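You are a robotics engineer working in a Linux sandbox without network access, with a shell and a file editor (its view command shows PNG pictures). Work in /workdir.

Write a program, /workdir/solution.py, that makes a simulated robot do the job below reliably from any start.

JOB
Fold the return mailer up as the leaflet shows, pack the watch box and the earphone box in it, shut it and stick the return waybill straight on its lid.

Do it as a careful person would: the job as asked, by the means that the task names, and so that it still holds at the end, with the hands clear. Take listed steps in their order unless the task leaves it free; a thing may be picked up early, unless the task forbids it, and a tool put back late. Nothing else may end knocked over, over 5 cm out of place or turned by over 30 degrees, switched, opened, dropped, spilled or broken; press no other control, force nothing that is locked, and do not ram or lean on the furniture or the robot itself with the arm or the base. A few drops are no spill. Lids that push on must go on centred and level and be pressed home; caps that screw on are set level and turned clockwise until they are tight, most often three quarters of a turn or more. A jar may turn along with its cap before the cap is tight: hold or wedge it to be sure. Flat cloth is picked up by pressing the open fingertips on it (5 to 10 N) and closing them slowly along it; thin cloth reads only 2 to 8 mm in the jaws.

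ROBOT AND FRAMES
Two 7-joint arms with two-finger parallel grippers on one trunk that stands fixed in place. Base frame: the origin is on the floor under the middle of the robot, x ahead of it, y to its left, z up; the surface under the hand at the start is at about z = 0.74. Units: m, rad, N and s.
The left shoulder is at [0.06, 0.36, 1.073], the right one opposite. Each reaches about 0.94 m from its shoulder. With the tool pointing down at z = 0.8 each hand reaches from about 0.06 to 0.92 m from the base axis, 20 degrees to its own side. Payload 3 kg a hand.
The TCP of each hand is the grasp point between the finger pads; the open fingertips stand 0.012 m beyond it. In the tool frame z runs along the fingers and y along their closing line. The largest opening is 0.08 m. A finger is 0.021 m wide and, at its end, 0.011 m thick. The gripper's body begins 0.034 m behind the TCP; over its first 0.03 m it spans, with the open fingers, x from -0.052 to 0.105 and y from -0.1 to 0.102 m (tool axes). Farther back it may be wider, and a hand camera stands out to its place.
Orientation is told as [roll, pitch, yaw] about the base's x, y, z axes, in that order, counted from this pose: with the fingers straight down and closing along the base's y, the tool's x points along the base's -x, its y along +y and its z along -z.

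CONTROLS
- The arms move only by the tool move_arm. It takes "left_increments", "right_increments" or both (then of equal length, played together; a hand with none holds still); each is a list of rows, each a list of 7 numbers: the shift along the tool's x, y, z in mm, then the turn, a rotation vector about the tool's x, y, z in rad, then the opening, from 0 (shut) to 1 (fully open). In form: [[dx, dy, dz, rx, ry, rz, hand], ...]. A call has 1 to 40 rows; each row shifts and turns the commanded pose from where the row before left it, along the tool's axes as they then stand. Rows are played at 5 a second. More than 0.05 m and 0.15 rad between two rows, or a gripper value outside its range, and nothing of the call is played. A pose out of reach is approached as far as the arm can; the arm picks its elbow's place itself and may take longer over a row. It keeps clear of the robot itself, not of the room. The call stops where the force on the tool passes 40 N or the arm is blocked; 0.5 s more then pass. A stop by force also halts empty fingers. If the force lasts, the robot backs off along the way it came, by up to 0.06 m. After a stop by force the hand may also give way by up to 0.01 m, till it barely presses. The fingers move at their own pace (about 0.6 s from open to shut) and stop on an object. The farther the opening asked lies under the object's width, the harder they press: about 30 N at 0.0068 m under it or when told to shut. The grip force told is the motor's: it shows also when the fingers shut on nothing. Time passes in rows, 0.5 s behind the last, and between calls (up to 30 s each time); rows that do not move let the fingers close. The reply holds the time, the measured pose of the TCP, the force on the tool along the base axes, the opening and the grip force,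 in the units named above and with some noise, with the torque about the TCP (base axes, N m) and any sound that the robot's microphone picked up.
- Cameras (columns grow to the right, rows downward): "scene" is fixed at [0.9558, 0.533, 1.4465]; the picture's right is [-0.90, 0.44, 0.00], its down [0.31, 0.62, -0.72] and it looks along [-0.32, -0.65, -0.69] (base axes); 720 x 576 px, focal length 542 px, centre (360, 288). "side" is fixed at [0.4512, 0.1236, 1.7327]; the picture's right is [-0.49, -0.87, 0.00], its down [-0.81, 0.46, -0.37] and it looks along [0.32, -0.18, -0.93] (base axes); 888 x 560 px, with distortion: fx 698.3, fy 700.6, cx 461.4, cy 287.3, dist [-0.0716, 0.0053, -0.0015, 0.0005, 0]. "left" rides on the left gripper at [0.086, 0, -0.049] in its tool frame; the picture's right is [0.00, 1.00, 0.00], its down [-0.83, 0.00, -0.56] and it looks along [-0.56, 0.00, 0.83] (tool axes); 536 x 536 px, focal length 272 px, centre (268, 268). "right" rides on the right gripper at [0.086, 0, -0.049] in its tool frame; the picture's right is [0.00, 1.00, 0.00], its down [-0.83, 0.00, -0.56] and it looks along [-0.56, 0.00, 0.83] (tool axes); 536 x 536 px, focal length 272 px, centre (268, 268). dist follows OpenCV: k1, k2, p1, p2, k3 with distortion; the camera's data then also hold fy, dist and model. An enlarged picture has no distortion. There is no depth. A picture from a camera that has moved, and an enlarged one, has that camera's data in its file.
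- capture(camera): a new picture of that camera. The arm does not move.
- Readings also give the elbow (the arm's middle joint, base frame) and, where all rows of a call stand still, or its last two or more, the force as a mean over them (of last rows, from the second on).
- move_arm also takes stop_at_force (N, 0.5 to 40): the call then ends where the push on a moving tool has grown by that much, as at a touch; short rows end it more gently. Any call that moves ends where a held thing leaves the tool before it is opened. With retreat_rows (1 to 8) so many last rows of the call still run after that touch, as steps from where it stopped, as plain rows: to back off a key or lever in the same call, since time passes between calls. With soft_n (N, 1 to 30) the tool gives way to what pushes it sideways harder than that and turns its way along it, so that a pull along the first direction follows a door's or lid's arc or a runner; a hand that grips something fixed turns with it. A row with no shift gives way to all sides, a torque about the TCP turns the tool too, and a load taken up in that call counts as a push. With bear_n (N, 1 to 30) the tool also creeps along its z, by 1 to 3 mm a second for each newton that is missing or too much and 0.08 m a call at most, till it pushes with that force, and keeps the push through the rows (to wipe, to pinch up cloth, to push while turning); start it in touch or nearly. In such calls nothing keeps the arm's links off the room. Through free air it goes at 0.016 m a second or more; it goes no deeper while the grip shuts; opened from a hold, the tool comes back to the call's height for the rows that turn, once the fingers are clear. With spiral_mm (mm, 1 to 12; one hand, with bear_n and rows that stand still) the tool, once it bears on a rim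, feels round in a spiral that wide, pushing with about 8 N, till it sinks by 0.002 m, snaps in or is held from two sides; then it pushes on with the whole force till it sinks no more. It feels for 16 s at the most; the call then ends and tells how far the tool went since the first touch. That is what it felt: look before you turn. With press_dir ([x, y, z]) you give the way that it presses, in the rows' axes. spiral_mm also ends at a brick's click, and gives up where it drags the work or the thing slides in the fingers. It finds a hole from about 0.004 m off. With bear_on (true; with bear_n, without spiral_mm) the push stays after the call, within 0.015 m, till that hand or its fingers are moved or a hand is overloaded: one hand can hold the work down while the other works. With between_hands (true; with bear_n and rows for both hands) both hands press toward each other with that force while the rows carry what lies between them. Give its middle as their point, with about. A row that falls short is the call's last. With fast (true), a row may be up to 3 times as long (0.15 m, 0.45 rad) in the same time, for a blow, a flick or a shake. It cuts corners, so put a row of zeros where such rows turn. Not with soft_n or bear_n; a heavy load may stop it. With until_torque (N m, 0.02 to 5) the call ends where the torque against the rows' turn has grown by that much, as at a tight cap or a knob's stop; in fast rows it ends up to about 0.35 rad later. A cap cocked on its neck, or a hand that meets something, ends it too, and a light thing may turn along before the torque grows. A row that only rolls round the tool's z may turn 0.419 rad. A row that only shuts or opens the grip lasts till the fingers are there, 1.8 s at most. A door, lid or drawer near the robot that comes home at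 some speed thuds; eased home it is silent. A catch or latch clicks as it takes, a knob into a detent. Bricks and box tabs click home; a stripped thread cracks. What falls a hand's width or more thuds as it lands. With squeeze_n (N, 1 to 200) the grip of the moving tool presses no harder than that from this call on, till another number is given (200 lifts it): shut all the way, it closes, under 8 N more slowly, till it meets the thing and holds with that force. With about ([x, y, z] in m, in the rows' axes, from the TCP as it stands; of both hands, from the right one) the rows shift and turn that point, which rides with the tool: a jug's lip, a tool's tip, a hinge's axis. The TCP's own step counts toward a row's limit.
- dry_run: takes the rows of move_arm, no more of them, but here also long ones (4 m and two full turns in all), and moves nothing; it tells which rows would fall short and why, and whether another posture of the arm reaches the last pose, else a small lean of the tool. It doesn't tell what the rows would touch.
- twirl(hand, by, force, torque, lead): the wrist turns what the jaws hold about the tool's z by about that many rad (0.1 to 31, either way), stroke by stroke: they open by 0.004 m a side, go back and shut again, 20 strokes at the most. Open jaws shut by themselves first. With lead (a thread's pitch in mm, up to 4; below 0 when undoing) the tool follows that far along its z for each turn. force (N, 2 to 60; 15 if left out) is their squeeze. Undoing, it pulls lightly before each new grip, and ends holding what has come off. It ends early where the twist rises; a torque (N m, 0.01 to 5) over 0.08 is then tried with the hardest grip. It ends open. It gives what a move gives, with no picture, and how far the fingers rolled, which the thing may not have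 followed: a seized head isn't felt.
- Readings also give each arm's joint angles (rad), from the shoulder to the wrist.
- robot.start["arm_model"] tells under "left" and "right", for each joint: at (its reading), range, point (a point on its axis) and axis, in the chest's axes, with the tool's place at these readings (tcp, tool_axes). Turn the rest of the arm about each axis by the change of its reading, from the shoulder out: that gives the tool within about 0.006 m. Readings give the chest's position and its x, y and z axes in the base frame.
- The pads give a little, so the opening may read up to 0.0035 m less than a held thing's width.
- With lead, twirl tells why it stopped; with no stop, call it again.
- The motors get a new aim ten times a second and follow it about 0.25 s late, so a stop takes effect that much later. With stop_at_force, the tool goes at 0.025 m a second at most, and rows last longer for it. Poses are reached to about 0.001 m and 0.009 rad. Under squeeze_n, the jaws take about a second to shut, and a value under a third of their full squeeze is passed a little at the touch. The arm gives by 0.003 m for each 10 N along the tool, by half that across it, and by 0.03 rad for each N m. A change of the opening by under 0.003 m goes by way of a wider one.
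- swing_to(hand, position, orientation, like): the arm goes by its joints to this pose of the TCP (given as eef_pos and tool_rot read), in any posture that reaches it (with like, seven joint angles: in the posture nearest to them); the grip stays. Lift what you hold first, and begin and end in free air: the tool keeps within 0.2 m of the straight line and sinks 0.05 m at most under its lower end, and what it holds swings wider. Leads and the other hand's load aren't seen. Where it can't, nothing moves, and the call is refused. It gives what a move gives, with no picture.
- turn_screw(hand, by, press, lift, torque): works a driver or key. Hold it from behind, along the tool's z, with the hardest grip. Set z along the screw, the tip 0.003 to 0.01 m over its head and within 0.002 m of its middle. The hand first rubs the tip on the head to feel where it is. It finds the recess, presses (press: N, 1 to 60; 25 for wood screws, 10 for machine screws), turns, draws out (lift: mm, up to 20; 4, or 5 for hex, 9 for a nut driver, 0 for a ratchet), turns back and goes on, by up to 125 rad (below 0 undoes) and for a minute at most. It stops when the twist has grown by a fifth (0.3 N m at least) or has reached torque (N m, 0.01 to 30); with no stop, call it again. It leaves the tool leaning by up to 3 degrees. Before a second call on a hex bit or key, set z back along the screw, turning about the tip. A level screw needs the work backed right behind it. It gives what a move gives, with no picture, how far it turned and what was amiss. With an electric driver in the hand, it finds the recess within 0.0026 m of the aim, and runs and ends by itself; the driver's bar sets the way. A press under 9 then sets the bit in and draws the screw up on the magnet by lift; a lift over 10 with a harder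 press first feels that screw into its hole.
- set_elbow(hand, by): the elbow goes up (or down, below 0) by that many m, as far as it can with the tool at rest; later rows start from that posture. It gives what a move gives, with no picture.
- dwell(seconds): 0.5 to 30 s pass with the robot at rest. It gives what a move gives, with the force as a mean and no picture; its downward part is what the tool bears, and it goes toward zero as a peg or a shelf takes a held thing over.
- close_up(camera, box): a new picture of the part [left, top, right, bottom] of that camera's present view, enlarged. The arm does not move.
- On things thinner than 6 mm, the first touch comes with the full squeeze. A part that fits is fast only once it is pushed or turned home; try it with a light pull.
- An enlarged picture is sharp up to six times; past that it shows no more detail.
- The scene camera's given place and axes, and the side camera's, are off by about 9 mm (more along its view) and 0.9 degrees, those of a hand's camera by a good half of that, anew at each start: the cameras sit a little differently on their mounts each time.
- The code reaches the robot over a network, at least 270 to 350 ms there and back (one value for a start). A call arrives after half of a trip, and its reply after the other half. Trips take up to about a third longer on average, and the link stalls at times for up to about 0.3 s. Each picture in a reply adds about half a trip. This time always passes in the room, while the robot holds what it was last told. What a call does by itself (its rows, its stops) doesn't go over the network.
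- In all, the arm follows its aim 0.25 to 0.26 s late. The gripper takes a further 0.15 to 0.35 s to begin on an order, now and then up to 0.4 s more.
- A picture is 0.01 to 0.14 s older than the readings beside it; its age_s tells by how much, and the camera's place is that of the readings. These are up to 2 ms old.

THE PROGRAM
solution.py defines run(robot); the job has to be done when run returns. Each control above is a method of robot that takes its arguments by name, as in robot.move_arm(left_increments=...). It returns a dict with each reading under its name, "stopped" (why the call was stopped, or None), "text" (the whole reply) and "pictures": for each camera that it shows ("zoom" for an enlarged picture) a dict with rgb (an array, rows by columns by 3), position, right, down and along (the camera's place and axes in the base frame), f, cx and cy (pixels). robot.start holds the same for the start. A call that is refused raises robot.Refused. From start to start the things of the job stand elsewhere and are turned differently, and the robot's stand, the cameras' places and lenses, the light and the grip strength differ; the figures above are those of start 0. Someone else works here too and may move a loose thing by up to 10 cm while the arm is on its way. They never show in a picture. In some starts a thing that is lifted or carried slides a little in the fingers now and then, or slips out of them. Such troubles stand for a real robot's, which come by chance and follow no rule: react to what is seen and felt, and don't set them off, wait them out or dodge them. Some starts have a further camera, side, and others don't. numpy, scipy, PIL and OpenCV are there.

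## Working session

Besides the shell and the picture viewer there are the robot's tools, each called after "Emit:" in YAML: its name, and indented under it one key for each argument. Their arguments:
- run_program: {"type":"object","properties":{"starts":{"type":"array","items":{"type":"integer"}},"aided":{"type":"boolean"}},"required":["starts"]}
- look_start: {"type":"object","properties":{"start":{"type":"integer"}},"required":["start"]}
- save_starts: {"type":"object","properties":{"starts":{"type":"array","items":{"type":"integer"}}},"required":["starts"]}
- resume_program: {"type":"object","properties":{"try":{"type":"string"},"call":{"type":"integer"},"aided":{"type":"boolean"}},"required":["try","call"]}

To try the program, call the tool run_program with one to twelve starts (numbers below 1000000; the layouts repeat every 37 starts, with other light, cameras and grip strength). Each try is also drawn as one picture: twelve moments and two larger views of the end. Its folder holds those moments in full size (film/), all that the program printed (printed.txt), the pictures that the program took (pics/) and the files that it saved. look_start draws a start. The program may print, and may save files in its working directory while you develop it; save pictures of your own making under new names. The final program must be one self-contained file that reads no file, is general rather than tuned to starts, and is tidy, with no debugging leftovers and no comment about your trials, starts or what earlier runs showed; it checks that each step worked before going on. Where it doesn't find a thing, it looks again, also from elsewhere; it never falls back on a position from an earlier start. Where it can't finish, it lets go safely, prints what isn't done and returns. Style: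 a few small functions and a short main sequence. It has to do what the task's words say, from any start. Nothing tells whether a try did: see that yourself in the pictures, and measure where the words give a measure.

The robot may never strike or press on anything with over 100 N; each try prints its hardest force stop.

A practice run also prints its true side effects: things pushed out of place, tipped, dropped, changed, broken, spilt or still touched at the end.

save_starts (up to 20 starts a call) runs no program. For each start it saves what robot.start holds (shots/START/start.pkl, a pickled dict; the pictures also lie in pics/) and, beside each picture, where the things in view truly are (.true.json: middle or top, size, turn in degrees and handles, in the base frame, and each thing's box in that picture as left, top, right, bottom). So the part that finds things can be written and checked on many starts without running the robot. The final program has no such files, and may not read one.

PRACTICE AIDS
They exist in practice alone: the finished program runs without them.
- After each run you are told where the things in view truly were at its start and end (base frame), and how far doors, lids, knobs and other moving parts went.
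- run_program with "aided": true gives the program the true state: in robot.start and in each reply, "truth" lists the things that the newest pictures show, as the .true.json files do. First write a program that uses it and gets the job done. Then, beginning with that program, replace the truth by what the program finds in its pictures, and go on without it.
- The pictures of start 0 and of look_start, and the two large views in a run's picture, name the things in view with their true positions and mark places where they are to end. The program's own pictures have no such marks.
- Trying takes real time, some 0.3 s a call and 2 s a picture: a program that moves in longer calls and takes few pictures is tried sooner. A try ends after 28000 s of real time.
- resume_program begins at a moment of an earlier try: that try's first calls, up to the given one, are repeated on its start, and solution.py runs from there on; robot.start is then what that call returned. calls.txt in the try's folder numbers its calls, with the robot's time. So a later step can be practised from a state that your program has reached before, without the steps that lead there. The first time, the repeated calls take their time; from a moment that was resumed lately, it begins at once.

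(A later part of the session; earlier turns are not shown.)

```bash
cd /workdir && cat src/a_base.py src/b_robot.py
```

```text
"""Folds the return mailer, packs the two boxes in it, shuts it and sticks the waybill on its lid.

Things are found by fitting their outlines to the colours in the pictures. Moves are planned in the
frame of the thing they work on, and rehearsed on a model of the arms before they are played.
Lengths are in mm and angles in degrees, except for joint angles. In the mailer's own frame x runs
along the front wall and y from the front wall to the lid.
"""
import re
from contextlib import suppress
from functools import partial
from itertools import accumulate, product

import cv2
import numpy as np
from scipy.spatial.distance import cdist
from scipy.spatial.transform import Rotation

LEFT, RIGHT = -1, 1
NAME = {LEFT: 'left', RIGHT: 'right'}
X, Y, Z = np.eye(3)
DOWN = np.diag([-1.0, 1.0, -1.0])  # the tool's axes with the fingers straight down
REST = (0.2, -0.1, -0.1, 2.3, 0.2, 0.9, -1.0)  # a relaxed posture of an arm
POSE = {'x': 10, 'y': 10, 'yaw': 6}  # how far a thing may lie from where it is expected
TABLE = 740.0  # the height of the table top
DEPTH = 470  # the free depth of the table, from its front edge to the leaflet
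FEEDER = 75  # the height of the waybill on its feeder
SLOPE = 55  # the angle at which the waybill is peeled off
# Places to look from: ahead of the mailer, out to the side, height, azimuth and lean.
VANTAGES = ((40, 320, 270, 90, -12), (20, 170, 360, 180, 8), (130, 250, 340, 130, -5))
# The corners of an open hand, in the tool's axes.
HAND_OUTLINE = np.array([*product((-22, 22), (-100, -50, 50, 100), [-34]), *product([105], (-25, 25), [-40]),
                         (0, -50, 12), (0, 50, 12)])
# The room that a hand needs beside the mailer to fold that side, in the mailer's frame.
SIDE_ROOM = np.array([(130, 150), (170, 100), (170, 170), (215, 185), (250, 80), (265, 155), (315, 130),
                      (365, 100), (372, 40), (380, -20), (362, -105), (310, -140), (255, -170), (200, -205)])


class Trouble(Exception):
    """A step did not work out."""


def cos(angle):
    return np.cos(np.radians(angle))


def sin(angle):
    return np.sin(np.radians(angle))


def wrap(angle):
    return (angle + 180) % 360 - 180


def turn(axis, angle):
    return cv2.Rodrigues(np.asarray(axis, float) * np.radians(angle))[0]


def rotvec(matrix):
    return Rotation.from_matrix(matrix).as_rotvec()


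def hand(azimuth, lean=0, tilt=0):
    """Tool axes: camera toward the azimuth, wrist leaning away from it and tilted along the jaws."""
    return turn(Z, azimuth + 180) @ DOWN @ turn(Y, lean) @ turn(X, tilt)


class Frame:
    """A place on the table. With side LEFT, poses written for the right hand come out mirrored."""

    def __init__(self, x, y, yaw, side=RIGHT, z=TABLE, pitch=0):
        self.x, self.y, self.yaw, self.side, self.pitch = x, y, yaw, side, pitch
        self.origin, self.axes = np.array([x, y, z]), turn(Z, yaw) @ turn(X, pitch)

    def on(self, side):
        return self.moved((0, 0, 0), 0, side)

    def moved(self, local, pitch=0, side=None):
        x, y, z = self.point(local)
        return Frame(x, y, self.yaw, side or self.side, z, self.pitch + pitch)

    def point(self, local):
        return self.origin + (np.asarray(local, float) * [self.side, 1, 1]) @ self.axes.T

    def local(self, point):
        return (np.asarray(point, float) - self.origin) @ self.axes * [self.side, 1, 1]

    def pose(self, local, axes, gap=0, spot=(0, 0, 12), rows=None):
        """The waypoint that puts a spot of the tool at a local point, with the jaws a gap apart."""
        tcp = np.asarray(local, float) - axes @ spot
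        axes = np.diag([self.side, 1, 1]) @ axes @ np.diag([1, self.side, 1])
        return self.point(tcp), self.axes @ axes, gap, rows


def shift(first, second):
    """How far apart two places are, counting a degree as 2 mm."""
    return np.hypot(first.x - second.x, first.y - second.y) + 2 * abs(wrap(first.yaw - second.yaw))


def length(vectors):
    return np.linalg.norm(vectors, axis=-1)


def raised(waypoint, by, rows=None):
    return waypoint[0] + by * Z, waypoint[1], waypoint[2], rows


def straight(position, rows=None):
    """A waypoint that keeps the tool's axes and the gap."""
    return position, None, None, rows


def stay(rows, gap=None):
    return None, None, gap, rows


class Arm:
    """Kinematics of one arm, with balls (x, y, z, radius) that cover its links and the room they need."""
    HAND = np.array([(0, y, -55, 22) for y in range(-80, 81, 20)] + [(0, y, -78, 28) for y in range(-75, 76, 25)]
                    + [(0, 0, -125, 47), (0, 0, -160, 50), (0, 0, -200, 56), (0, 0, -245, 58)]
                    + [(0, -62, -125, 42), (0, 62, -125, 42), (-38, 0, -52, 18), (-38, 0, -75, 18)]
                    + [(92, 0, -57, 22), (70, 0, -72, 9), (50, 0, -86, 9)], float)
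    FINGERS = np.array([(0, way * y, z, radius) for way in (-1, 1)
                        for y, z, radius in ((5, 4, 8), (13, -14, 9), (17, -27, 11))], float)
    FOREARM = np.array([(0, -5, 65), (0, 55, 65), (15, 78, 55), (55, 94, 48), (95, 94, 46), (135, 82, 44),
                        (175, 55, 53), (215, 15, 68), (260, 0, 68)])

    def __init__(self, start, side):
        model, chest = start['arm_model'][NAME[side]], np.array(start['chest axes'])
        origin = np.array(start['chest position']) * 1000
        self.side, self.zero, self.limits = side, np.array(model['at']), np.array(model['range'])
        self.points = np.array(model['point']) @ chest * 1000 + origin
        self.axes = np.array(model['axis']) @ chest
        self.axes /= length(self.axes)[:, None]
        self.tcp = np.array(model['tcp']) @ chest * 1000 + origin
        self.tool = Rotation.from_matrix((np.array(model['tool_axes']) @ chest).T).as_matrix()
        self.twists = np.zeros((7, 4, 4))
        self.twists[:, :3, :3] = np.cross(np.eye(3), self.axes[:, None])
        self.twists[:, :3, 3] = np.cross(self.points, self.axes)

    def forward(self, joints):
        """The TCP, the tool's axes, and a point on each joint's axis with that axis."""
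        change = (joints - self.zero)[:, None, None]
        turns = np.eye(4) + np.sin(change) * self.twists + (1 - np.cos(change)) * self.twists @ self.twists
        moves = np.array(list(accumulate(turns, np.matmul)))
        spins, shifts = moves[:, :3, :3], moves[:, :3, 3]
        points, hinges = ((spins @ vectors[..., None])[..., 0] for vectors in (self.points, self.axes))
        return spins[6] @ self.tcp + shifts[6], spins[6] @ self.tool, points + shifts, hinges

    def linearise(self, joints):
        tcp, tool, points, hinges = self.forward(joints)
        (a, b, c), (x, y, z) = hinges.T, (tcp - points).T / 1000
        return tcp, tool, np.array([b * z - c * y, c * x - a * z, a * y - b * x, 0.3 * a, 0.3 * b, 0.3 * c])

    def solve(self, joints, position, axes, rounds=5):
        """The nearest joint angles for a pose, and by how much they miss it."""
        for _ in range(rounds):
            tcp, tool, jacobian = self.linearise(joints)
            error = np.r_[(position - tcp) / 1000, 0.3 * cv2.Rodrigues(axes @ tool.T)[0].ravel()]
            if length(error) < 3e-4:
                break
            change = jacobian.T @ np.linalg.solve(jacobian @ jacobian.T + 1e-4 * np.eye(6), error)
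            joints = np.clip(joints + change * min(1, 0.3 / abs(change).max()), *self.limits.T)
        return joints, 1000 * length(error)

    def outward(self, position):
        """The level vector from the shoulder to a position."""
        return (position - self.points[1]) * (1, 1, 0)

    def room(self, joints):
        """How near the joints are to their limits."""
        return np.minimum(joints - self.limits[:, 0], self.limits[:, 1] - joints).min()

    def follow(self, joints, samples):
        """The largest miss along a path, how easy the path is (1 at best) and the arm's balls at each row."""
        miss, ease, balls = 0, 1, []
        for position, axes, gap in samples:
            before, (joints, error) = joints, self.solve(joints, position, axes)
            balls.append(self.balls(joints, gap))
            elbow, miss = balls[-1][-1], max(miss, error)
            ease = min(ease, self.room(joints) / 0.2, 1.5 - error / 4, (0.75 - abs(joints - before).max()) / 0.4,
                       (joints[5] + 0.05) / 0.35, (2.1 - abs(joints[[0, 2]]).max()) / 0.5,
                       (-self.side * elbow[1] - 130) / 90, (elbow[2] - TABLE - 330) / 100)
        return miss, ease, balls

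    def sound(self, joints):
        """Whether a posture keeps off the joints' limits, with the elbow high and on its own side."""
        _, y, z = self.forward(joints)[2][3]
        return self.room(joints) > 0.05 and abs(joints[0]) < 1.8 and z > TABLE + 330 and y * self.side < -130

    def postures(self, position, axes):
        """Quite different postures that reach the same pose."""
        seeds = product((-1, 0, 1), (-2.2, -1, 1, 2.2), (-2.5, -0.8, 0.9))
        found = [self.solve(np.array([a, -0.2, -a, 2.3, b, 0.9, c]), position, axes, 40) for a, b, c in seeds]
        return [posture for posture, error in found if error < 1 and self.sound(posture)]

    def swivels(self, joints):
        """Chains of postures that swing the elbow while the hand stays where it is."""
        (position, axes, jacobian), chains = self.linearise(joints), []
        for way in np.outer((-1, 1), np.linalg.svd(jacobian)[2][-1]):
            chain = [joints]
            for _ in range(7):
                free = np.linalg.svd(self.linearise(chain[-1])[2])[2][-1]
                way = free * np.sign(free @ way)
                posture, error = self.solve(chain[-1] + 0.5 * way, position, axes, 10)
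                if error > 1 or not self.sound(posture):
                    break
                chain = chain + [posture]
                chains.append(chain)
        return chains

    def balls(self, joints, gap):
        tcp, tool, points, hinges = self.forward(joints)
        local = np.vstack([self.HAND, self.FINGERS + np.sign(self.FINGERS) * (0, gap / 2, 0, 0)])
        wrist, forearm = points[5], hinges[4] * np.sign(hinges[4] @ (points[5] - points[3]))
        centres = np.vstack([tcp + local[:, :3] @ tool.T,
                             wrist + self.FOREARM[:, :2] @ (-forearm, hinges[5] * self.side),
                             (wrist + tcp - 207 * tool[:, 2]) / 2, points[2], points[3]])
        return np.column_stack([centres, np.concatenate([local[:, 3], self.FOREARM[:, 2], (58, 75, 85)])])


def clearance(first, second):
    """The least distance between the arms, given the balls of each at every row."""
    rows = range(max(len(first), len(second)))
    pairs = [(first[min(row, len(first) - 1)], second[min(row, len(second) - 1)]) for row in rows]
    return min((cdist(a[:, :3], b[:, :3]) - a[:, 3:] - b[:, 3]).min() for a, b in pairs)


class Bot:
    """Moves the hands through waypoints (position, axes, gap, rows) given in the base frame."""

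    def __init__(self, robot):
        self.robot, self.last, self.clicks = robot, robot.start, 0
        self.arm = {side: Arm(robot.start, side) for side in NAME}
        self.aim = {side: self.pose(side) for side in NAME}
        self.gap = {side: min(80, self.width(side)) for side in NAME}

    def call(self, control, **arguments):
        """Use one of the robot's controls, and count the clicks that it has heard."""
        try:
            reply = getattr(self.robot, control)(**arguments)
        except self.robot.Refused as refusal:
            raise Trouble(str(refusal)) from refusal
        self.clicks += reply['text'].count('click')
        return reply

    def read(self, side, key):
        return np.array(self.last[f'{NAME[side]}_{key}'])

    def pose(self, side):
        axes = Rotation.from_euler('xyz', self.read(side, 'tool_rot')).as_matrix() @ DOWN
        return self.read(side, 'eef_pos') * 1000, axes

    def width(self, side):
        return float(self.read(side, 'grip_width')) * 1000

    def force(self, side):
        mean = f'{NAME[side]}_mean force' in self.last
        return self.read(side, 'mean force' if mean else 'contact_force')

    def samples(self, side, waypoints, step=45, start=None):
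        """One (position, axes, gap) for each row."""
        (position, axes), gap, out = start or self.aim[side], self.gap[side], []
        for to, to_axes, to_gap, rows in waypoints:
            travel = np.zeros(3) if to is None else to - position
            twist = np.zeros(3) if to_axes is None else rotvec(axes.T @ to_axes)
            widen = 0 if to_gap is None else to_gap - gap
            rows = int(np.ceil(max(rows or 1, length(travel) / (48 if rows else step), length(twist) / 0.14)))
            for part in np.arange(1, rows + 1) / rows:
                opened = widen if to is None else widen * part
                out.append((position + travel * part, axes @ cv2.Rodrigues(twist * part)[0], gap + opened))
            position, axes, gap = out[-1]
        return out

    def follow(self, side, samples, joints=None):
        joints = self.read(side, 'joint angles') if joints is None else joints
        return self.arm[side].follow(joints, samples or [(*self.pose(side), self.gap[side])])

    def rehearse(self, plan):
        """The largest miss, the ease and the least clearance between the arms."""
        misses, eases, balls = zip(*(self.follow(side, plan.get(side)) for side in NAME))
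        return max(misses), min(ease for side, ease in zip(NAME, eases) if side in plan), clearance(*balls)

    def move(self, paths, step=45):
        plan = {side: self.samples(side, path, step) for side, path in paths.items()}
        miss, _, clear = self.rehearse(plan)
        if miss > 8 or clear < -5:
            raise Trouble('the arms cannot make this move')
        self.play(plan)

    def escape(self, side, path):
        """A move out of a tight spot, made even where the arm cannot follow all of it exactly."""
        self.play({side: self.samples(side, path)})

    def play(self, plan):
        """Send the rows. A call that ends because opening jaws have let something go is carried on."""
        total = max(map(len, plan.values()))
        for first in range(0, total, 40):
            rows = {}
            for side, samples in plan.items():
                rows[NAME[side] + '_increments'] = []
                for row in range(first, min(first + 40, total)):
                    (position, axes), (to, to_axes, gap) = self.aim[side], samples[min(row, len(samples) - 1)]
                    change = np.r_[(to - position) @ axes, rotvec(axes.T @ to_axes), np.clip(gap / 80, 0, 1)]
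                    rows[NAME[side] + '_increments'].append(change.round(7).tolist())
                    self.aim[side], self.gap[side] = (to, to_axes), gap
            self.last = self.call('move_arm', **rows)
            if self.last['stopped']:
                self.aim = {side: self.pose(side) for side in NAME}
                lost = re.search(r'row (\d+) \((\w+) hand\): the held thing left', self.last['stopped'])
                if not lost or self.gap[LEFT if lost[2] == NAME[LEFT] else RIGHT] < 5:
                    raise Trouble(self.last['stopped'])
                row = first + int(lost[1]) - 1
                return self.move({side: [(*sample, 1) for sample in samples[min(row, len(samples) - 1):]]
                                  for side, samples in plan.items()})
        for side in plan:
            if length(self.pose(side)[0] - self.aim[side][0]) > 14 + 0.35 * length(self.force(side)):
                self.aim[side] = self.pose(side)
                raise Trouble('an arm fell short')

    def route(self, side, path, height):
        """Waypoints up to a height, across and down to the path's start, turning the way that suits the wrist."""
        (position, axes), (to, to_axes, gap, _) = self.aim[side], path[0]
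        start, end = (np.r_[p[:2], max(p[2], TABLE + height)] for p in (position, to))
        headings = [np.degrees(np.arctan2(m[1, 0] + m[0, 1], m[0, 0] - m[1, 1])) for m in (axes, to_axes)]
        leans = [rotvec(hand(heading).T @ m) for heading, m in zip(headings, (axes, to_axes))]
        shortest, ways = wrap(headings[1] - headings[0]), []
        for by in [shortest] + [shortest - 360 * np.sign(shortest)] * int(abs(shortest) > 20):
            twist = np.hypot(np.radians(by), length(leans[1] - leans[0]))
            rows, way = int(np.ceil(max(length(end - start) / 45, twist / 0.125, 1))), [(start, axes, None, None)]
            for part in np.arange(1, rows + 1) / rows:
                lean = cv2.Rodrigues(leans[0] + (leans[1] - leans[0]) * part)[0]
                way.append((start + (end - start) * part, hand(headings[0] + by * part) @ lean, gap, None))
            way.append(path[0])
            ways.append((self.follow(side, self.samples(side, way + path[1:]))[1], way))
            if ways[-1][0] > 0:
                break
        return max(ways, key=lambda way: way[0])[1]

    def arrange(self, paths, enough=0.9):
        """Swing the elbows, with the hands at rest, into postures that suit the paths; tells how well they do."""
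        plan = {side: self.samples(side, path) for side, path in paths.items()}
        _, ease, clear = self.rehearse(plan)
        if ease > enough and clear > 15 + 35 * enough:
            return enough
        options = []
        for side in NAME:
            joints = self.read(side, 'joint angles')
            chains = [[joints]] + (self.arm[side].swivels(joints) if side in plan else [])
            options.append([(chain, *self.follow(side, plan.get(side), chain[-1])[1:]) for chain in chains])

        def merit(pair):
            chains, eases, balls = zip(*pair)
            worst = min((clearance(*balls) - 15) / 35, *(ease for side, ease in zip(NAME, eases) if side in plan))
            return worst + 0.1 * sum(eases) - 0.02 * sum(map(len, chains))
        for side, (chain, _, _) in zip(NAME, max(product(*options), key=merit)):
            all(self.swing(side, posture) for posture in chain[1:])
        _, ease, clear = self.rehearse(plan)
        return min(ease, (clear - 15) / 35)

    def swing(self, side, posture, pose=None):
        """Change the posture by a joint move; tells whether the arm found a way."""
        position, axes = pose or self.aim[side]
        posture = self.arm[side].solve(np.array(posture, float), position, axes, 30)[0]
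        angles = Rotation.from_matrix(axes @ DOWN).as_euler('xyz')
        try:
            self.last = self.call('swing_to', hand=NAME[side], position=(position / 1000).tolist(),
                                  orientation=angles.tolist(), like=posture.tolist())
        except Trouble:
            return False
        self.aim[side] = self.pose(side) if self.last['stopped'] else (position, axes)
        return not self.last['stopped']

    def best_posture(self, side, path):
        """The merit of the posture from which a path is easiest, and that posture, high over the path's start."""
        over = np.r_[path[0][0][:2], max(path[0][0][2], TABLE + 260)], path[0][1]
        samples, other, options = self.samples(side, path, start=over), self.follow(-side, None)[2], [(-9, REST, over)]
        for posture in self.arm[side].postures(*over):
            _, ease, balls = self.follow(side, samples, posture)
            merit = min(ease, (clearance(balls, other) - 15) / 35) - 0.02 * abs(posture - REST).sum()
            options.append((merit, posture, over))
        return max(options, key=lambda option: option[0])

    def leap(self, side, path):
        """Get to a path's start by a joint move where the wrist cannot turn there in its stride."""
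        position, axes = self.aim[side]
        self.escape(side, [(np.r_[position[:2], max(position[2], TABLE + 260)], axes, path[0][2], None)])
        if not self.swing(side, *self.best_posture(side, path)[1:]):
            raise Trouble('the arm finds no way')
        self.move({side: path[:1]})

    def go(self, paths, height=170):
        """Travel over everything to the starts of the paths; one hand waits for the other where they would meet."""
        routes = {side: self.route(side, path, height) for side, path in paths.items()}
        orders = [routes] + [{**routes, side: [stay(len(self.samples(-side, routes[-side])))] + routes[side]}
                             for side in routes if -side in routes]
        clearances = []
        for order in orders:
            clearances.append(self.rehearse({side: self.samples(side, path) for side, path in order.items()})[2])
            if clearances[-1] > 40:
                break
        order = orders[np.argmax(clearances)]
        if self.arrange(order, 0.4) > -0.3:
            self.move(order)
        else:
            for side, path in paths.items():
                self.leap(side, path)
        if self.arrange(paths) < -0.3 and len(paths) == 1:
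            self.leap(*paths, *paths.values())

    def visit(self, side, path, height=170):
        self.go({side: path}, height)
        self.move({side: path[1:]})

    def wait(self, seconds):
        self.last = self.call('dwell', seconds=seconds)
```

```bash
cd /workdir && cat src/c_see.py
```

```text
def slab(outline, low, high):
    """The corners of an outline at two heights."""
    return np.array([(x, y, z) for z in (low, high) for x, y in outline], float)


def oblong(along, across):
    return [(along / 2 * a, across / 2 * b) for a, b in ((-1, -1), (1, -1), (1, 1), (-1, 1))]


def rim(corners):
    """Points along a polygon's sides."""
    corners = np.asarray(corners, float)
    return np.vstack([corners + (np.roll(corners, 1, axis=0) - corners) * part for part in (0, 0.25, 0.5, 0.75)])


def blank():
    """The mailer's panels as name: (parent, a point on the crease, its axis, slab). A side's names carry the side."""
    def whole(half):
        return slab(half + [(-x, y) for x, y in half[::-1]], -1.5, 1.5)
    panels = {'base': (None, 0 * X, X, whole([(103.3, -61.5), (103.3, 61.5)])),
              'front': ('base', -61.5 * Y, -X, whole([(100, -124.4), (100, -61.5)])),
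              'back': ('base', 61.5 * Y, X, whole([(100, 61.5), (100, 124.4)])),
              'lid': ('back', 124.4 * Y, X, whole([(92, 124.4), (92, 244.5)])),
              'tuck': ('lid', 244.5 * Y, X, whole([(87.5, 244.5), (87.5, 280), (81, 295), (66, 302)]))}
    ear = [(100, 64.5), (153, 64.5), (157, 68.5), (157, 106.5), (132, 120), (100, 122.5)]
    for side, (name, parent, outline) in product(NAME, (
            ('back ear', 'back', ear), ('front ear', 'front', [(x, -y) for x, y in ear]),
            ('wing', 'lid', [(92, 127), (110, 133), (128, 151), (146, 177.5), (146, 218.5), (92, 238)]),
            ('outer', 'base', [(103.3, -63.5), (166.3, -63.5), (166.3, 63.5), (103.3, 63.5)]),
            ('top', 'outer', [(166.3, -59.3), (173.1, -59.3), (173.1, 59.3), (166.3, 59.3)]),
            ('inner', 'top', [(173.1, -59.3), (234, -56.3), (234, 56.3), (173.1, 59.3)]))):
        solid = slab([(side * x, y) for x, y in outline], -1.5, 1.5)
        crease = side * outline[0][0] * X
        panels[name, side] = (parent if parent in panels else (parent, side), crease, -side * Y, solid)
    return panels


class Thing:
    """Something to be found in pictures: its colour and those around it, its shape and its state (x, y, yaw, ...)."""
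    DOUBT = 0.25  # the share of its outline that must speak against a place before that is given up

    def __init__(self, name, colour, size=(0, 0, 0), **state):
        self.name, self.colour, self.size, self.state = name, colour, size, state
        self.farthest, self.rigid = None, set()

    @property
    def frame(self):
        return Frame(self.state['x'], self.state['y'], self.state['yaw'])

    def parts(self, state):
        return [slab(oblong(*self.size[:2]), 0, self.size[2]) + state.get('z', 0) * Z]

    def solids(self, state=None):
        state = state or self.state
        frame = Frame(state['x'], state['y'], state['yaw'])
        return [frame.point(part) for part in self.parts(state)]

    def probes(self):
        """Points that should show the thing's colour (weight over 0) and points that should not."""
        top = self.parts(self.state)[0][4:]
        edge = np.vstack([top, (top + np.roll(top, 1, axis=0)) / 2]) - top.mean(0)
        points = np.vstack([edge * 0.4, edge * 0.8, edge + 14 * np.sign(edge.round())]) + top.mean(0)
        return points, np.repeat([0.5, 0.5, -1], 8) / 16

    def distance(self, points):
        """How far the nearest of some points lies outside the thing, as it stands on the table."""
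        beyond = abs(self.frame.local(points)) - np.multiply(self.size, (0.5, 0.5, 1))
        return (length(beyond.clip(0)) + beyond.max(-1).clip(None, 0)).min(-1)

    def put(self, frame):
        self.state.update(x=frame.x, y=frame.y, yaw=frame.yaw)


class Pinched(Thing):
    """A sheet in the jaws. Its state is its place in a frame that lies between the fingers."""

    def __init__(self, sheet, jaws, **state):
        super().__init__(sheet.name, (sheet.colour[0], 'card', 'table'), sheet.size, **state)
        self.jaws = jaws

    def solids(self, state=None):
        return [self.jaws.point(solid - TABLE * Z) for solid in super().solids(state)]


class Mailer(Thing):
    """The card. Its state also holds the angle of each panel that has been folded."""
    PANELS, DOUBT = blank(), 0

    def parts(self, state):
        placed = {None: (np.eye(3), 1.5 * Z)}
        for name, (parent, crease, axis, _) in self.PANELS.items():
            (axes, origin), fold = placed[parent], turn(axis, state.get(name, 0))
            placed[name] = axes @ fold, origin + axes @ (crease - fold @ crease)
        return [placed[name][1] + panel[3] @ placed[name][0].T for name, panel in self.PANELS.items()]

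    def probes(self):
        parts = self.parts(self.state)
        inside = np.vstack([(part.mean(0) + part[:len(part) // 2]) / 2 for part in parts])
        grid = np.array(list(product(range(-270, 271, 30), range(-160, 341, 30), [0])), float)
        hulls = [cv2.convexHull(part[:, :2].astype(np.float32)) for part in parts]
        depths = np.array([max(cv2.pointPolygonTest(hull, point[:2], True) for hull in hulls) for point in grid])
        ring = grid[(-40 < depths) & (depths < -10)]
        return np.vstack([inside, ring]), np.repeat([0.5 / len(inside), -0.5 / len(ring)], [len(inside), len(ring)])

    def outline(self):
        """Points along the edges that are low enough to touch things on the table."""
        points = np.vstack([rim(part[:len(part) // 2]) for part in self.parts(self.state)])
        return np.unique(points[points[:, 2] < 80].round(), axis=0)


def table_colour(rgb):
    """The green of the table as a camera renders it, as logarithms."""
    light = np.log(cv2.GaussianBlur(rgb, (0, 0), 2) + 3.0).reshape(-1, 3)
    light = light[light[:, 1] > 4]
    green = light @ (-0.5, 1, -0.5)
    return np.median(light[green > np.percentile(green, 97) - 0.05], axis=0)


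class View:
    """A picture with its camera's place. The mount holds the camera's errors: a shift in mm, a turn in degrees."""

    def __init__(self, camera, picture, table, mount, balls):
        rgb = picture['rgb']
        if 'dist' in picture:
            lens, plain = (np.array([[picture['f'], 0, picture['cx']], [0, picture[fy], picture['cy']], [0, 0, 1]])
                           for fy in ('fy', 'f'))
            rgb = cv2.undistort(rgb, lens, np.array(picture['dist']), None, plain)
        self.camera, self.mount, self.shape = camera, mount, rgb.shape[:2]
        self.position = np.array(picture['position']) * 1000
        self.axes = np.array([picture[key] for key in ('right', 'down', 'along')]).T
        self.focal, self.centre = picture['f'], np.array([picture['cx'], picture['cy']]) - 0.5
        light = np.log(cv2.GaussianBlur(rgb.astype(np.float32), (0, 0), 1) + 3) - table
        red, blue, bright = light[..., 0] - light[..., 1], light[..., 2] - light[..., 1], light[..., 1]
        clear = ~self.hidden(balls)
        grey = (np.hypot(red - 0.16, blue - 0.105) < 0.08) & clear
        self.masks = {'table': (np.hypot(red, blue) < 0.09) & (bright > -0.9),
                      'card': (red - blue > 0.35) & (red < 0.7) & (blue < -0.05) & (bright > -0.8),
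                      'blue': (blue - red > 0.25) & (blue > 0.25) & (bright > -1.3),
                      'white': grey & (bright > -0.1), 'dark': clear & (bright < -0.3)}

    def hidden(self, balls):
        """Where the arms are in the picture."""
        canvas = np.zeros(self.shape, np.uint8)
        for (*_, radius), local, pixel in zip(balls, self.local(balls[:, :3]), self.project(balls[:, :3])):
            if local[2] > radius + 15:
                cv2.circle(canvas, pixel.astype(int), int(self.focal * (radius + 6) / local[2]), 1, -1)
        return canvas > 0

    def local(self, points, mount=None):
        mount = self.mount if mount is None else mount
        return ((points - self.position) @ self.axes - mount[:3]) @ turn(mount[3:], 1)

    def project(self, points, mount=None):
        local = self.local(points, mount)
        return self.focal * local[..., :2] / np.maximum(local[..., 2:], 10) + self.centre

    def short_of(self, x):
        """Where the picture shows the table's plane short of a line across it."""
        rows, columns = np.indices(self.shape)
        rays = np.dstack([columns - self.centre[0], rows - self.centre[1], np.full(self.shape, self.focal)])
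        rays = rays @ (self.axes @ turn(self.mount[3:], 1)).T
        return rays[..., 0] * (self.position[2] - TABLE) < rays[..., 2] * (self.position[0] - x)

    def evidence(self, thing):
        """1 where a thing's colour shows, -1 where what should lie around it shows, 0 where something else does."""
        own, *others = (self.masks[name].astype(np.uint8) for name in thing.colour)
        if thing.farthest:
            own = own & self.short_of(thing.farthest)
        own = cv2.morphologyEx(own, cv2.MORPH_CLOSE, np.ones((5, 5)))
        return np.where(own, 1, -np.max(others, axis=0).astype(np.float32)).astype(np.float32)

    def sample(self, image, points):
        return cv2.remap(image, self.project(points).astype(np.float32), None, cv2.INTER_LINEAR)

    def cover(self, solids, mount=None):
        """How much of each cell of 4 x 4 pixels the solids fill."""
        canvas = np.zeros((self.shape[0] // 4 * 8, self.shape[1] // 4 * 8), np.uint8)
        pixels = ((self.project(np.vstack(solids), mount) * 2 + 0.5) * 16).round().astype(np.int32)
        for corners in np.split(pixels, np.cumsum([len(solid) for solid in solids[:-1]], dtype=int)):
            cv2.fillConvexPoly(canvas, cv2.convexHull(corners), 255, shift=4)
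        return cv2.resize(canvas, None, fx=1 / 8, fy=1 / 8, interpolation=cv2.INTER_AREA).astype(np.float32) / 255

    def cells(self, thing):
        """For each cell, how much of it tells anything and how much of it shows the thing's colour."""
        evidence = self.evidence(thing)[:self.shape[0] // 4 * 4, :self.shape[1] // 4 * 4]
        known = cv2.morphologyEx(abs(evidence), cv2.MORPH_CLOSE, np.ones((5, 5)))
        return [cv2.resize(image, None, fx=1 / 4, fy=1 / 4, interpolation=cv2.INTER_AREA)
                for image in (known, (known + evidence) / 2)]


class Match:
    """Compares a thing's outline with some pictures, and changes its state to suit them."""

    def __init__(self, views, thing):
        self.thing, points = thing, np.vstack(thing.solids()) if 'x' in thing.state else None
        self.views = [view for view in views if points is None or view.local(points)[:, 2].min() > 20]
        self.cells = [view.cells(thing) for view in self.views]

    def misfit(self, changes, blur=1):
        state, rows = {**self.thing.state, **changes}, []
        solids = self.thing.solids(state)
        for view, (known, shown) in zip(self.views, self.cells):
            mount = np.array([state.get((view.camera, index), view.mount[index]) for index in range(6)])
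            rows.append(cv2.GaussianBlur(known * view.cover(solids, mount) - shown, (0, 0), blur).ravel())
        return np.concatenate(rows)

    def cost(self, changes):
        return (self.misfit(changes) ** 2).sum()

    def shares(self):
        """The shares of the outline's inside that speak for the thing and against it; both are 0 where it is hidden."""
        covers = [view.cover(self.thing.solids()) for view in self.views]
        sums = [[(cover * image).sum() for image in cells] for cover, cells in zip(covers, self.cells)]
        known, shown = np.sum(sums + [(0, 0)], axis=0)
        return np.array([shown, known - shown]) / (known + 3)

    def agreement(self):
        return self.shares()[0]

    def search(self, centre, reach, yaws, step=12):
        """The best place for the thing on a grid."""
        points, weights = self.thing.probes()
        xs, ys = (middle + np.arange(-most, most + 1, step) for middle, most in zip(centre, reach))
        grid = np.array(list(product(xs, ys, [TABLE])))
        images = [cv2.GaussianBlur(view.evidence(self.thing), (0, 0), 3) for view in self.views]
        scores = np.array([np.sum([view.sample(image, grid[:, None] + points @ turn(Z, yaw).T) @ weights
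                                   for view, image in zip(self.views, images)], axis=0) for yaw in yaws])
        row, column = np.unravel_index(scores.argmax(), scores.shape)
        return {'x': grid[column, 0], 'y': grid[column, 1], 'yaw': float(yaws[row])}

    def settle(self, reach, turns, step=12):
        """Move the thing to the best place around its last one, if the pictures speak against that one."""
        place = self.thing.frame
        found = self.search((place.x, place.y), reach, place.yaw + np.array(turns), step)
        if self.cost(found) < self.cost({}) and self.shares()[1] > self.thing.DOUBT:
            self.thing.state.update(found)
        self.fit(POSE, (4, 2.5, 1.5))

    def scan(self, fold):
        """Try a fold at all angles; it stays at the expected one unless the pictures speak against that."""
        expected = self.thing.state[fold]
        self.thing.state[fold] = min(np.arange(expected % 10, 130, 10),
                                     key=lambda angle: self.cost({fold: angle}) + ((angle - expected) / 25) ** 2)

    def refine(self, folds):
        """Fit the place and all known folds; the given folds are new, and may be far from what is expected."""
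        loose = [key for key in self.thing.state if key in Mailer.PANELS and key not in self.thing.rigid]
        spreads = {**POSE, **dict.fromkeys(loose, 10)}
        self.fit({key: spread for key, spread in spreads.items() if key not in folds}, (2.5, 1.5) if folds else (3,))
        for fold in folds:
            self.scan(fold)
        self.fit(spreads)
        return dict(self.thing.state)

    def fit(self, spreads, blurs=(2.5, 1.5, 1)):
        """Gauss-Newton steps on the entries of the state that have a spread."""
        def residual(values):
            return np.r_[self.misfit(dict(zip(spreads, values)), blur), 0.7 * (values - first) / spread]
        spread = np.array(list(spreads.values()), float)
        values = first = np.array([self.thing.state.get(key, 0) for key in spreads], float)
        for blur in np.repeat(blurs, 2):
            nudges = np.diag(spread / 10 * blur)
            jacobian = np.array([residual(values + nudge) - residual(values - nudge) for nudge in nudges]) / 2
            change = np.linalg.solve(jacobian @ jacobian.T, jacobian @ residual(values))
            values = values - change.clip(-8, 8) @ nudges
        self.thing.state.update(zip(spreads, values))


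def table_edge(views, frame):
    """Where the frame's x axis comes onto the table, seen from cameras that are over the table."""
    xs, votes = np.arange(-520.0, 0), 0
    grid = frame.point(np.stack(np.broadcast_arrays(xs[:, None], np.arange(-450.0, 450, 15), 0), axis=-1))
    for view in views:
        masks = view.masks['table'], ~view.masks['table'] & ~view.masks['card']
        table, off = (view.sample(mask.astype(np.float32), grid) for mask in masks)
        votes = votes + (np.roll(off, 3, axis=0) * np.roll(table, -3, axis=0)).sum(1)
    return frame.point((xs[cv2.GaussianBlur(votes[5:-5], (0, 0), 2).argmax() + 5], 0, 0))


class Eyes:
    """All the cameras that this start has."""

    def __init__(self, bot):
        self.bot, pictures = bot, bot.robot.start['pictures']
        self.tables = {camera: table_colour(picture['rgb']) for camera, picture in pictures.items()}
        self.mounts = {camera: np.zeros(6) for camera in pictures}
        self.views, self.moment = [self.view(camera, picture) for camera, picture in pictures.items()], bot.last

    def view(self, camera, picture):
        balls = np.vstack([self.bot.follow(side, None)[2][0] for side in NAME])
        return View(camera, picture, self.tables[camera], self.mounts[camera], balls)

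    def look(self):
        """New pictures, unless the robot has done nothing since the last ones."""
        if self.moment is not self.bot.last:
            self.views = [self.view(camera, self.bot.call('capture', camera=camera)['pictures'][camera])
                          for camera in self.mounts]
            self.moment = self.bot.last
        return self.views

    def near(self):
        """New pictures of the hands' cameras alone."""
        return [view for view in self.look() if view.camera in NAME.values()]

    def calibrate(self, looks, mailer):
        """Find how each camera sits on its mount, with the flat blank as the target; tells whether the looks agree."""
        spreads = {(camera, index): (4 if index < 3 else 0.6) * (1 if camera in NAME.values() else 2)
                   for camera in self.mounts for index in range(6)}
        Match(sum(looks, []), mailer).fit({**POSE, **spreads}, (4, 2.5, 1.5, 1))
        for camera, index in spreads:
            self.mounts[camera][index] = mailer.state.pop((camera, index))
        place = mailer.frame
        Match(looks[-1], mailer).fit(POSE)
        return shift(place, mailer.frame) < 3

    def track(self, thing, folds=()):
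        """Find a thing in the newest pictures, with the angles of its folds; tells whether it is there."""
        before, place, match = dict(thing.state), thing.frame, Match(self.views, thing)
        thing.state.update(folds)
        expected, best = dict(thing.state), match.refine(folds)
        for search in (((132, 132), range(-40, 41, 10), 12), ((330, 600), range(-90, 90, 15), 15)):
            thing.state.update(expected)
            match.settle(*search)
            if shift(place, thing.frame) > 6:
                best = min(best, match.refine(folds), key=match.cost)
            thing.state.update(best)
            if match.agreement() > 0.6:
                return True
        thing.state = before
        return False

    def moved(self, thing):
        """Whether new pictures show a thing away from where it was."""
        before, place = dict(thing.state), thing.frame
        Match(self.look(), thing).settle((132, 132), range(-40, 41, 10))
        distance = shift(place, thing.frame)
        thing.state.update(before)
        return distance > 12
```

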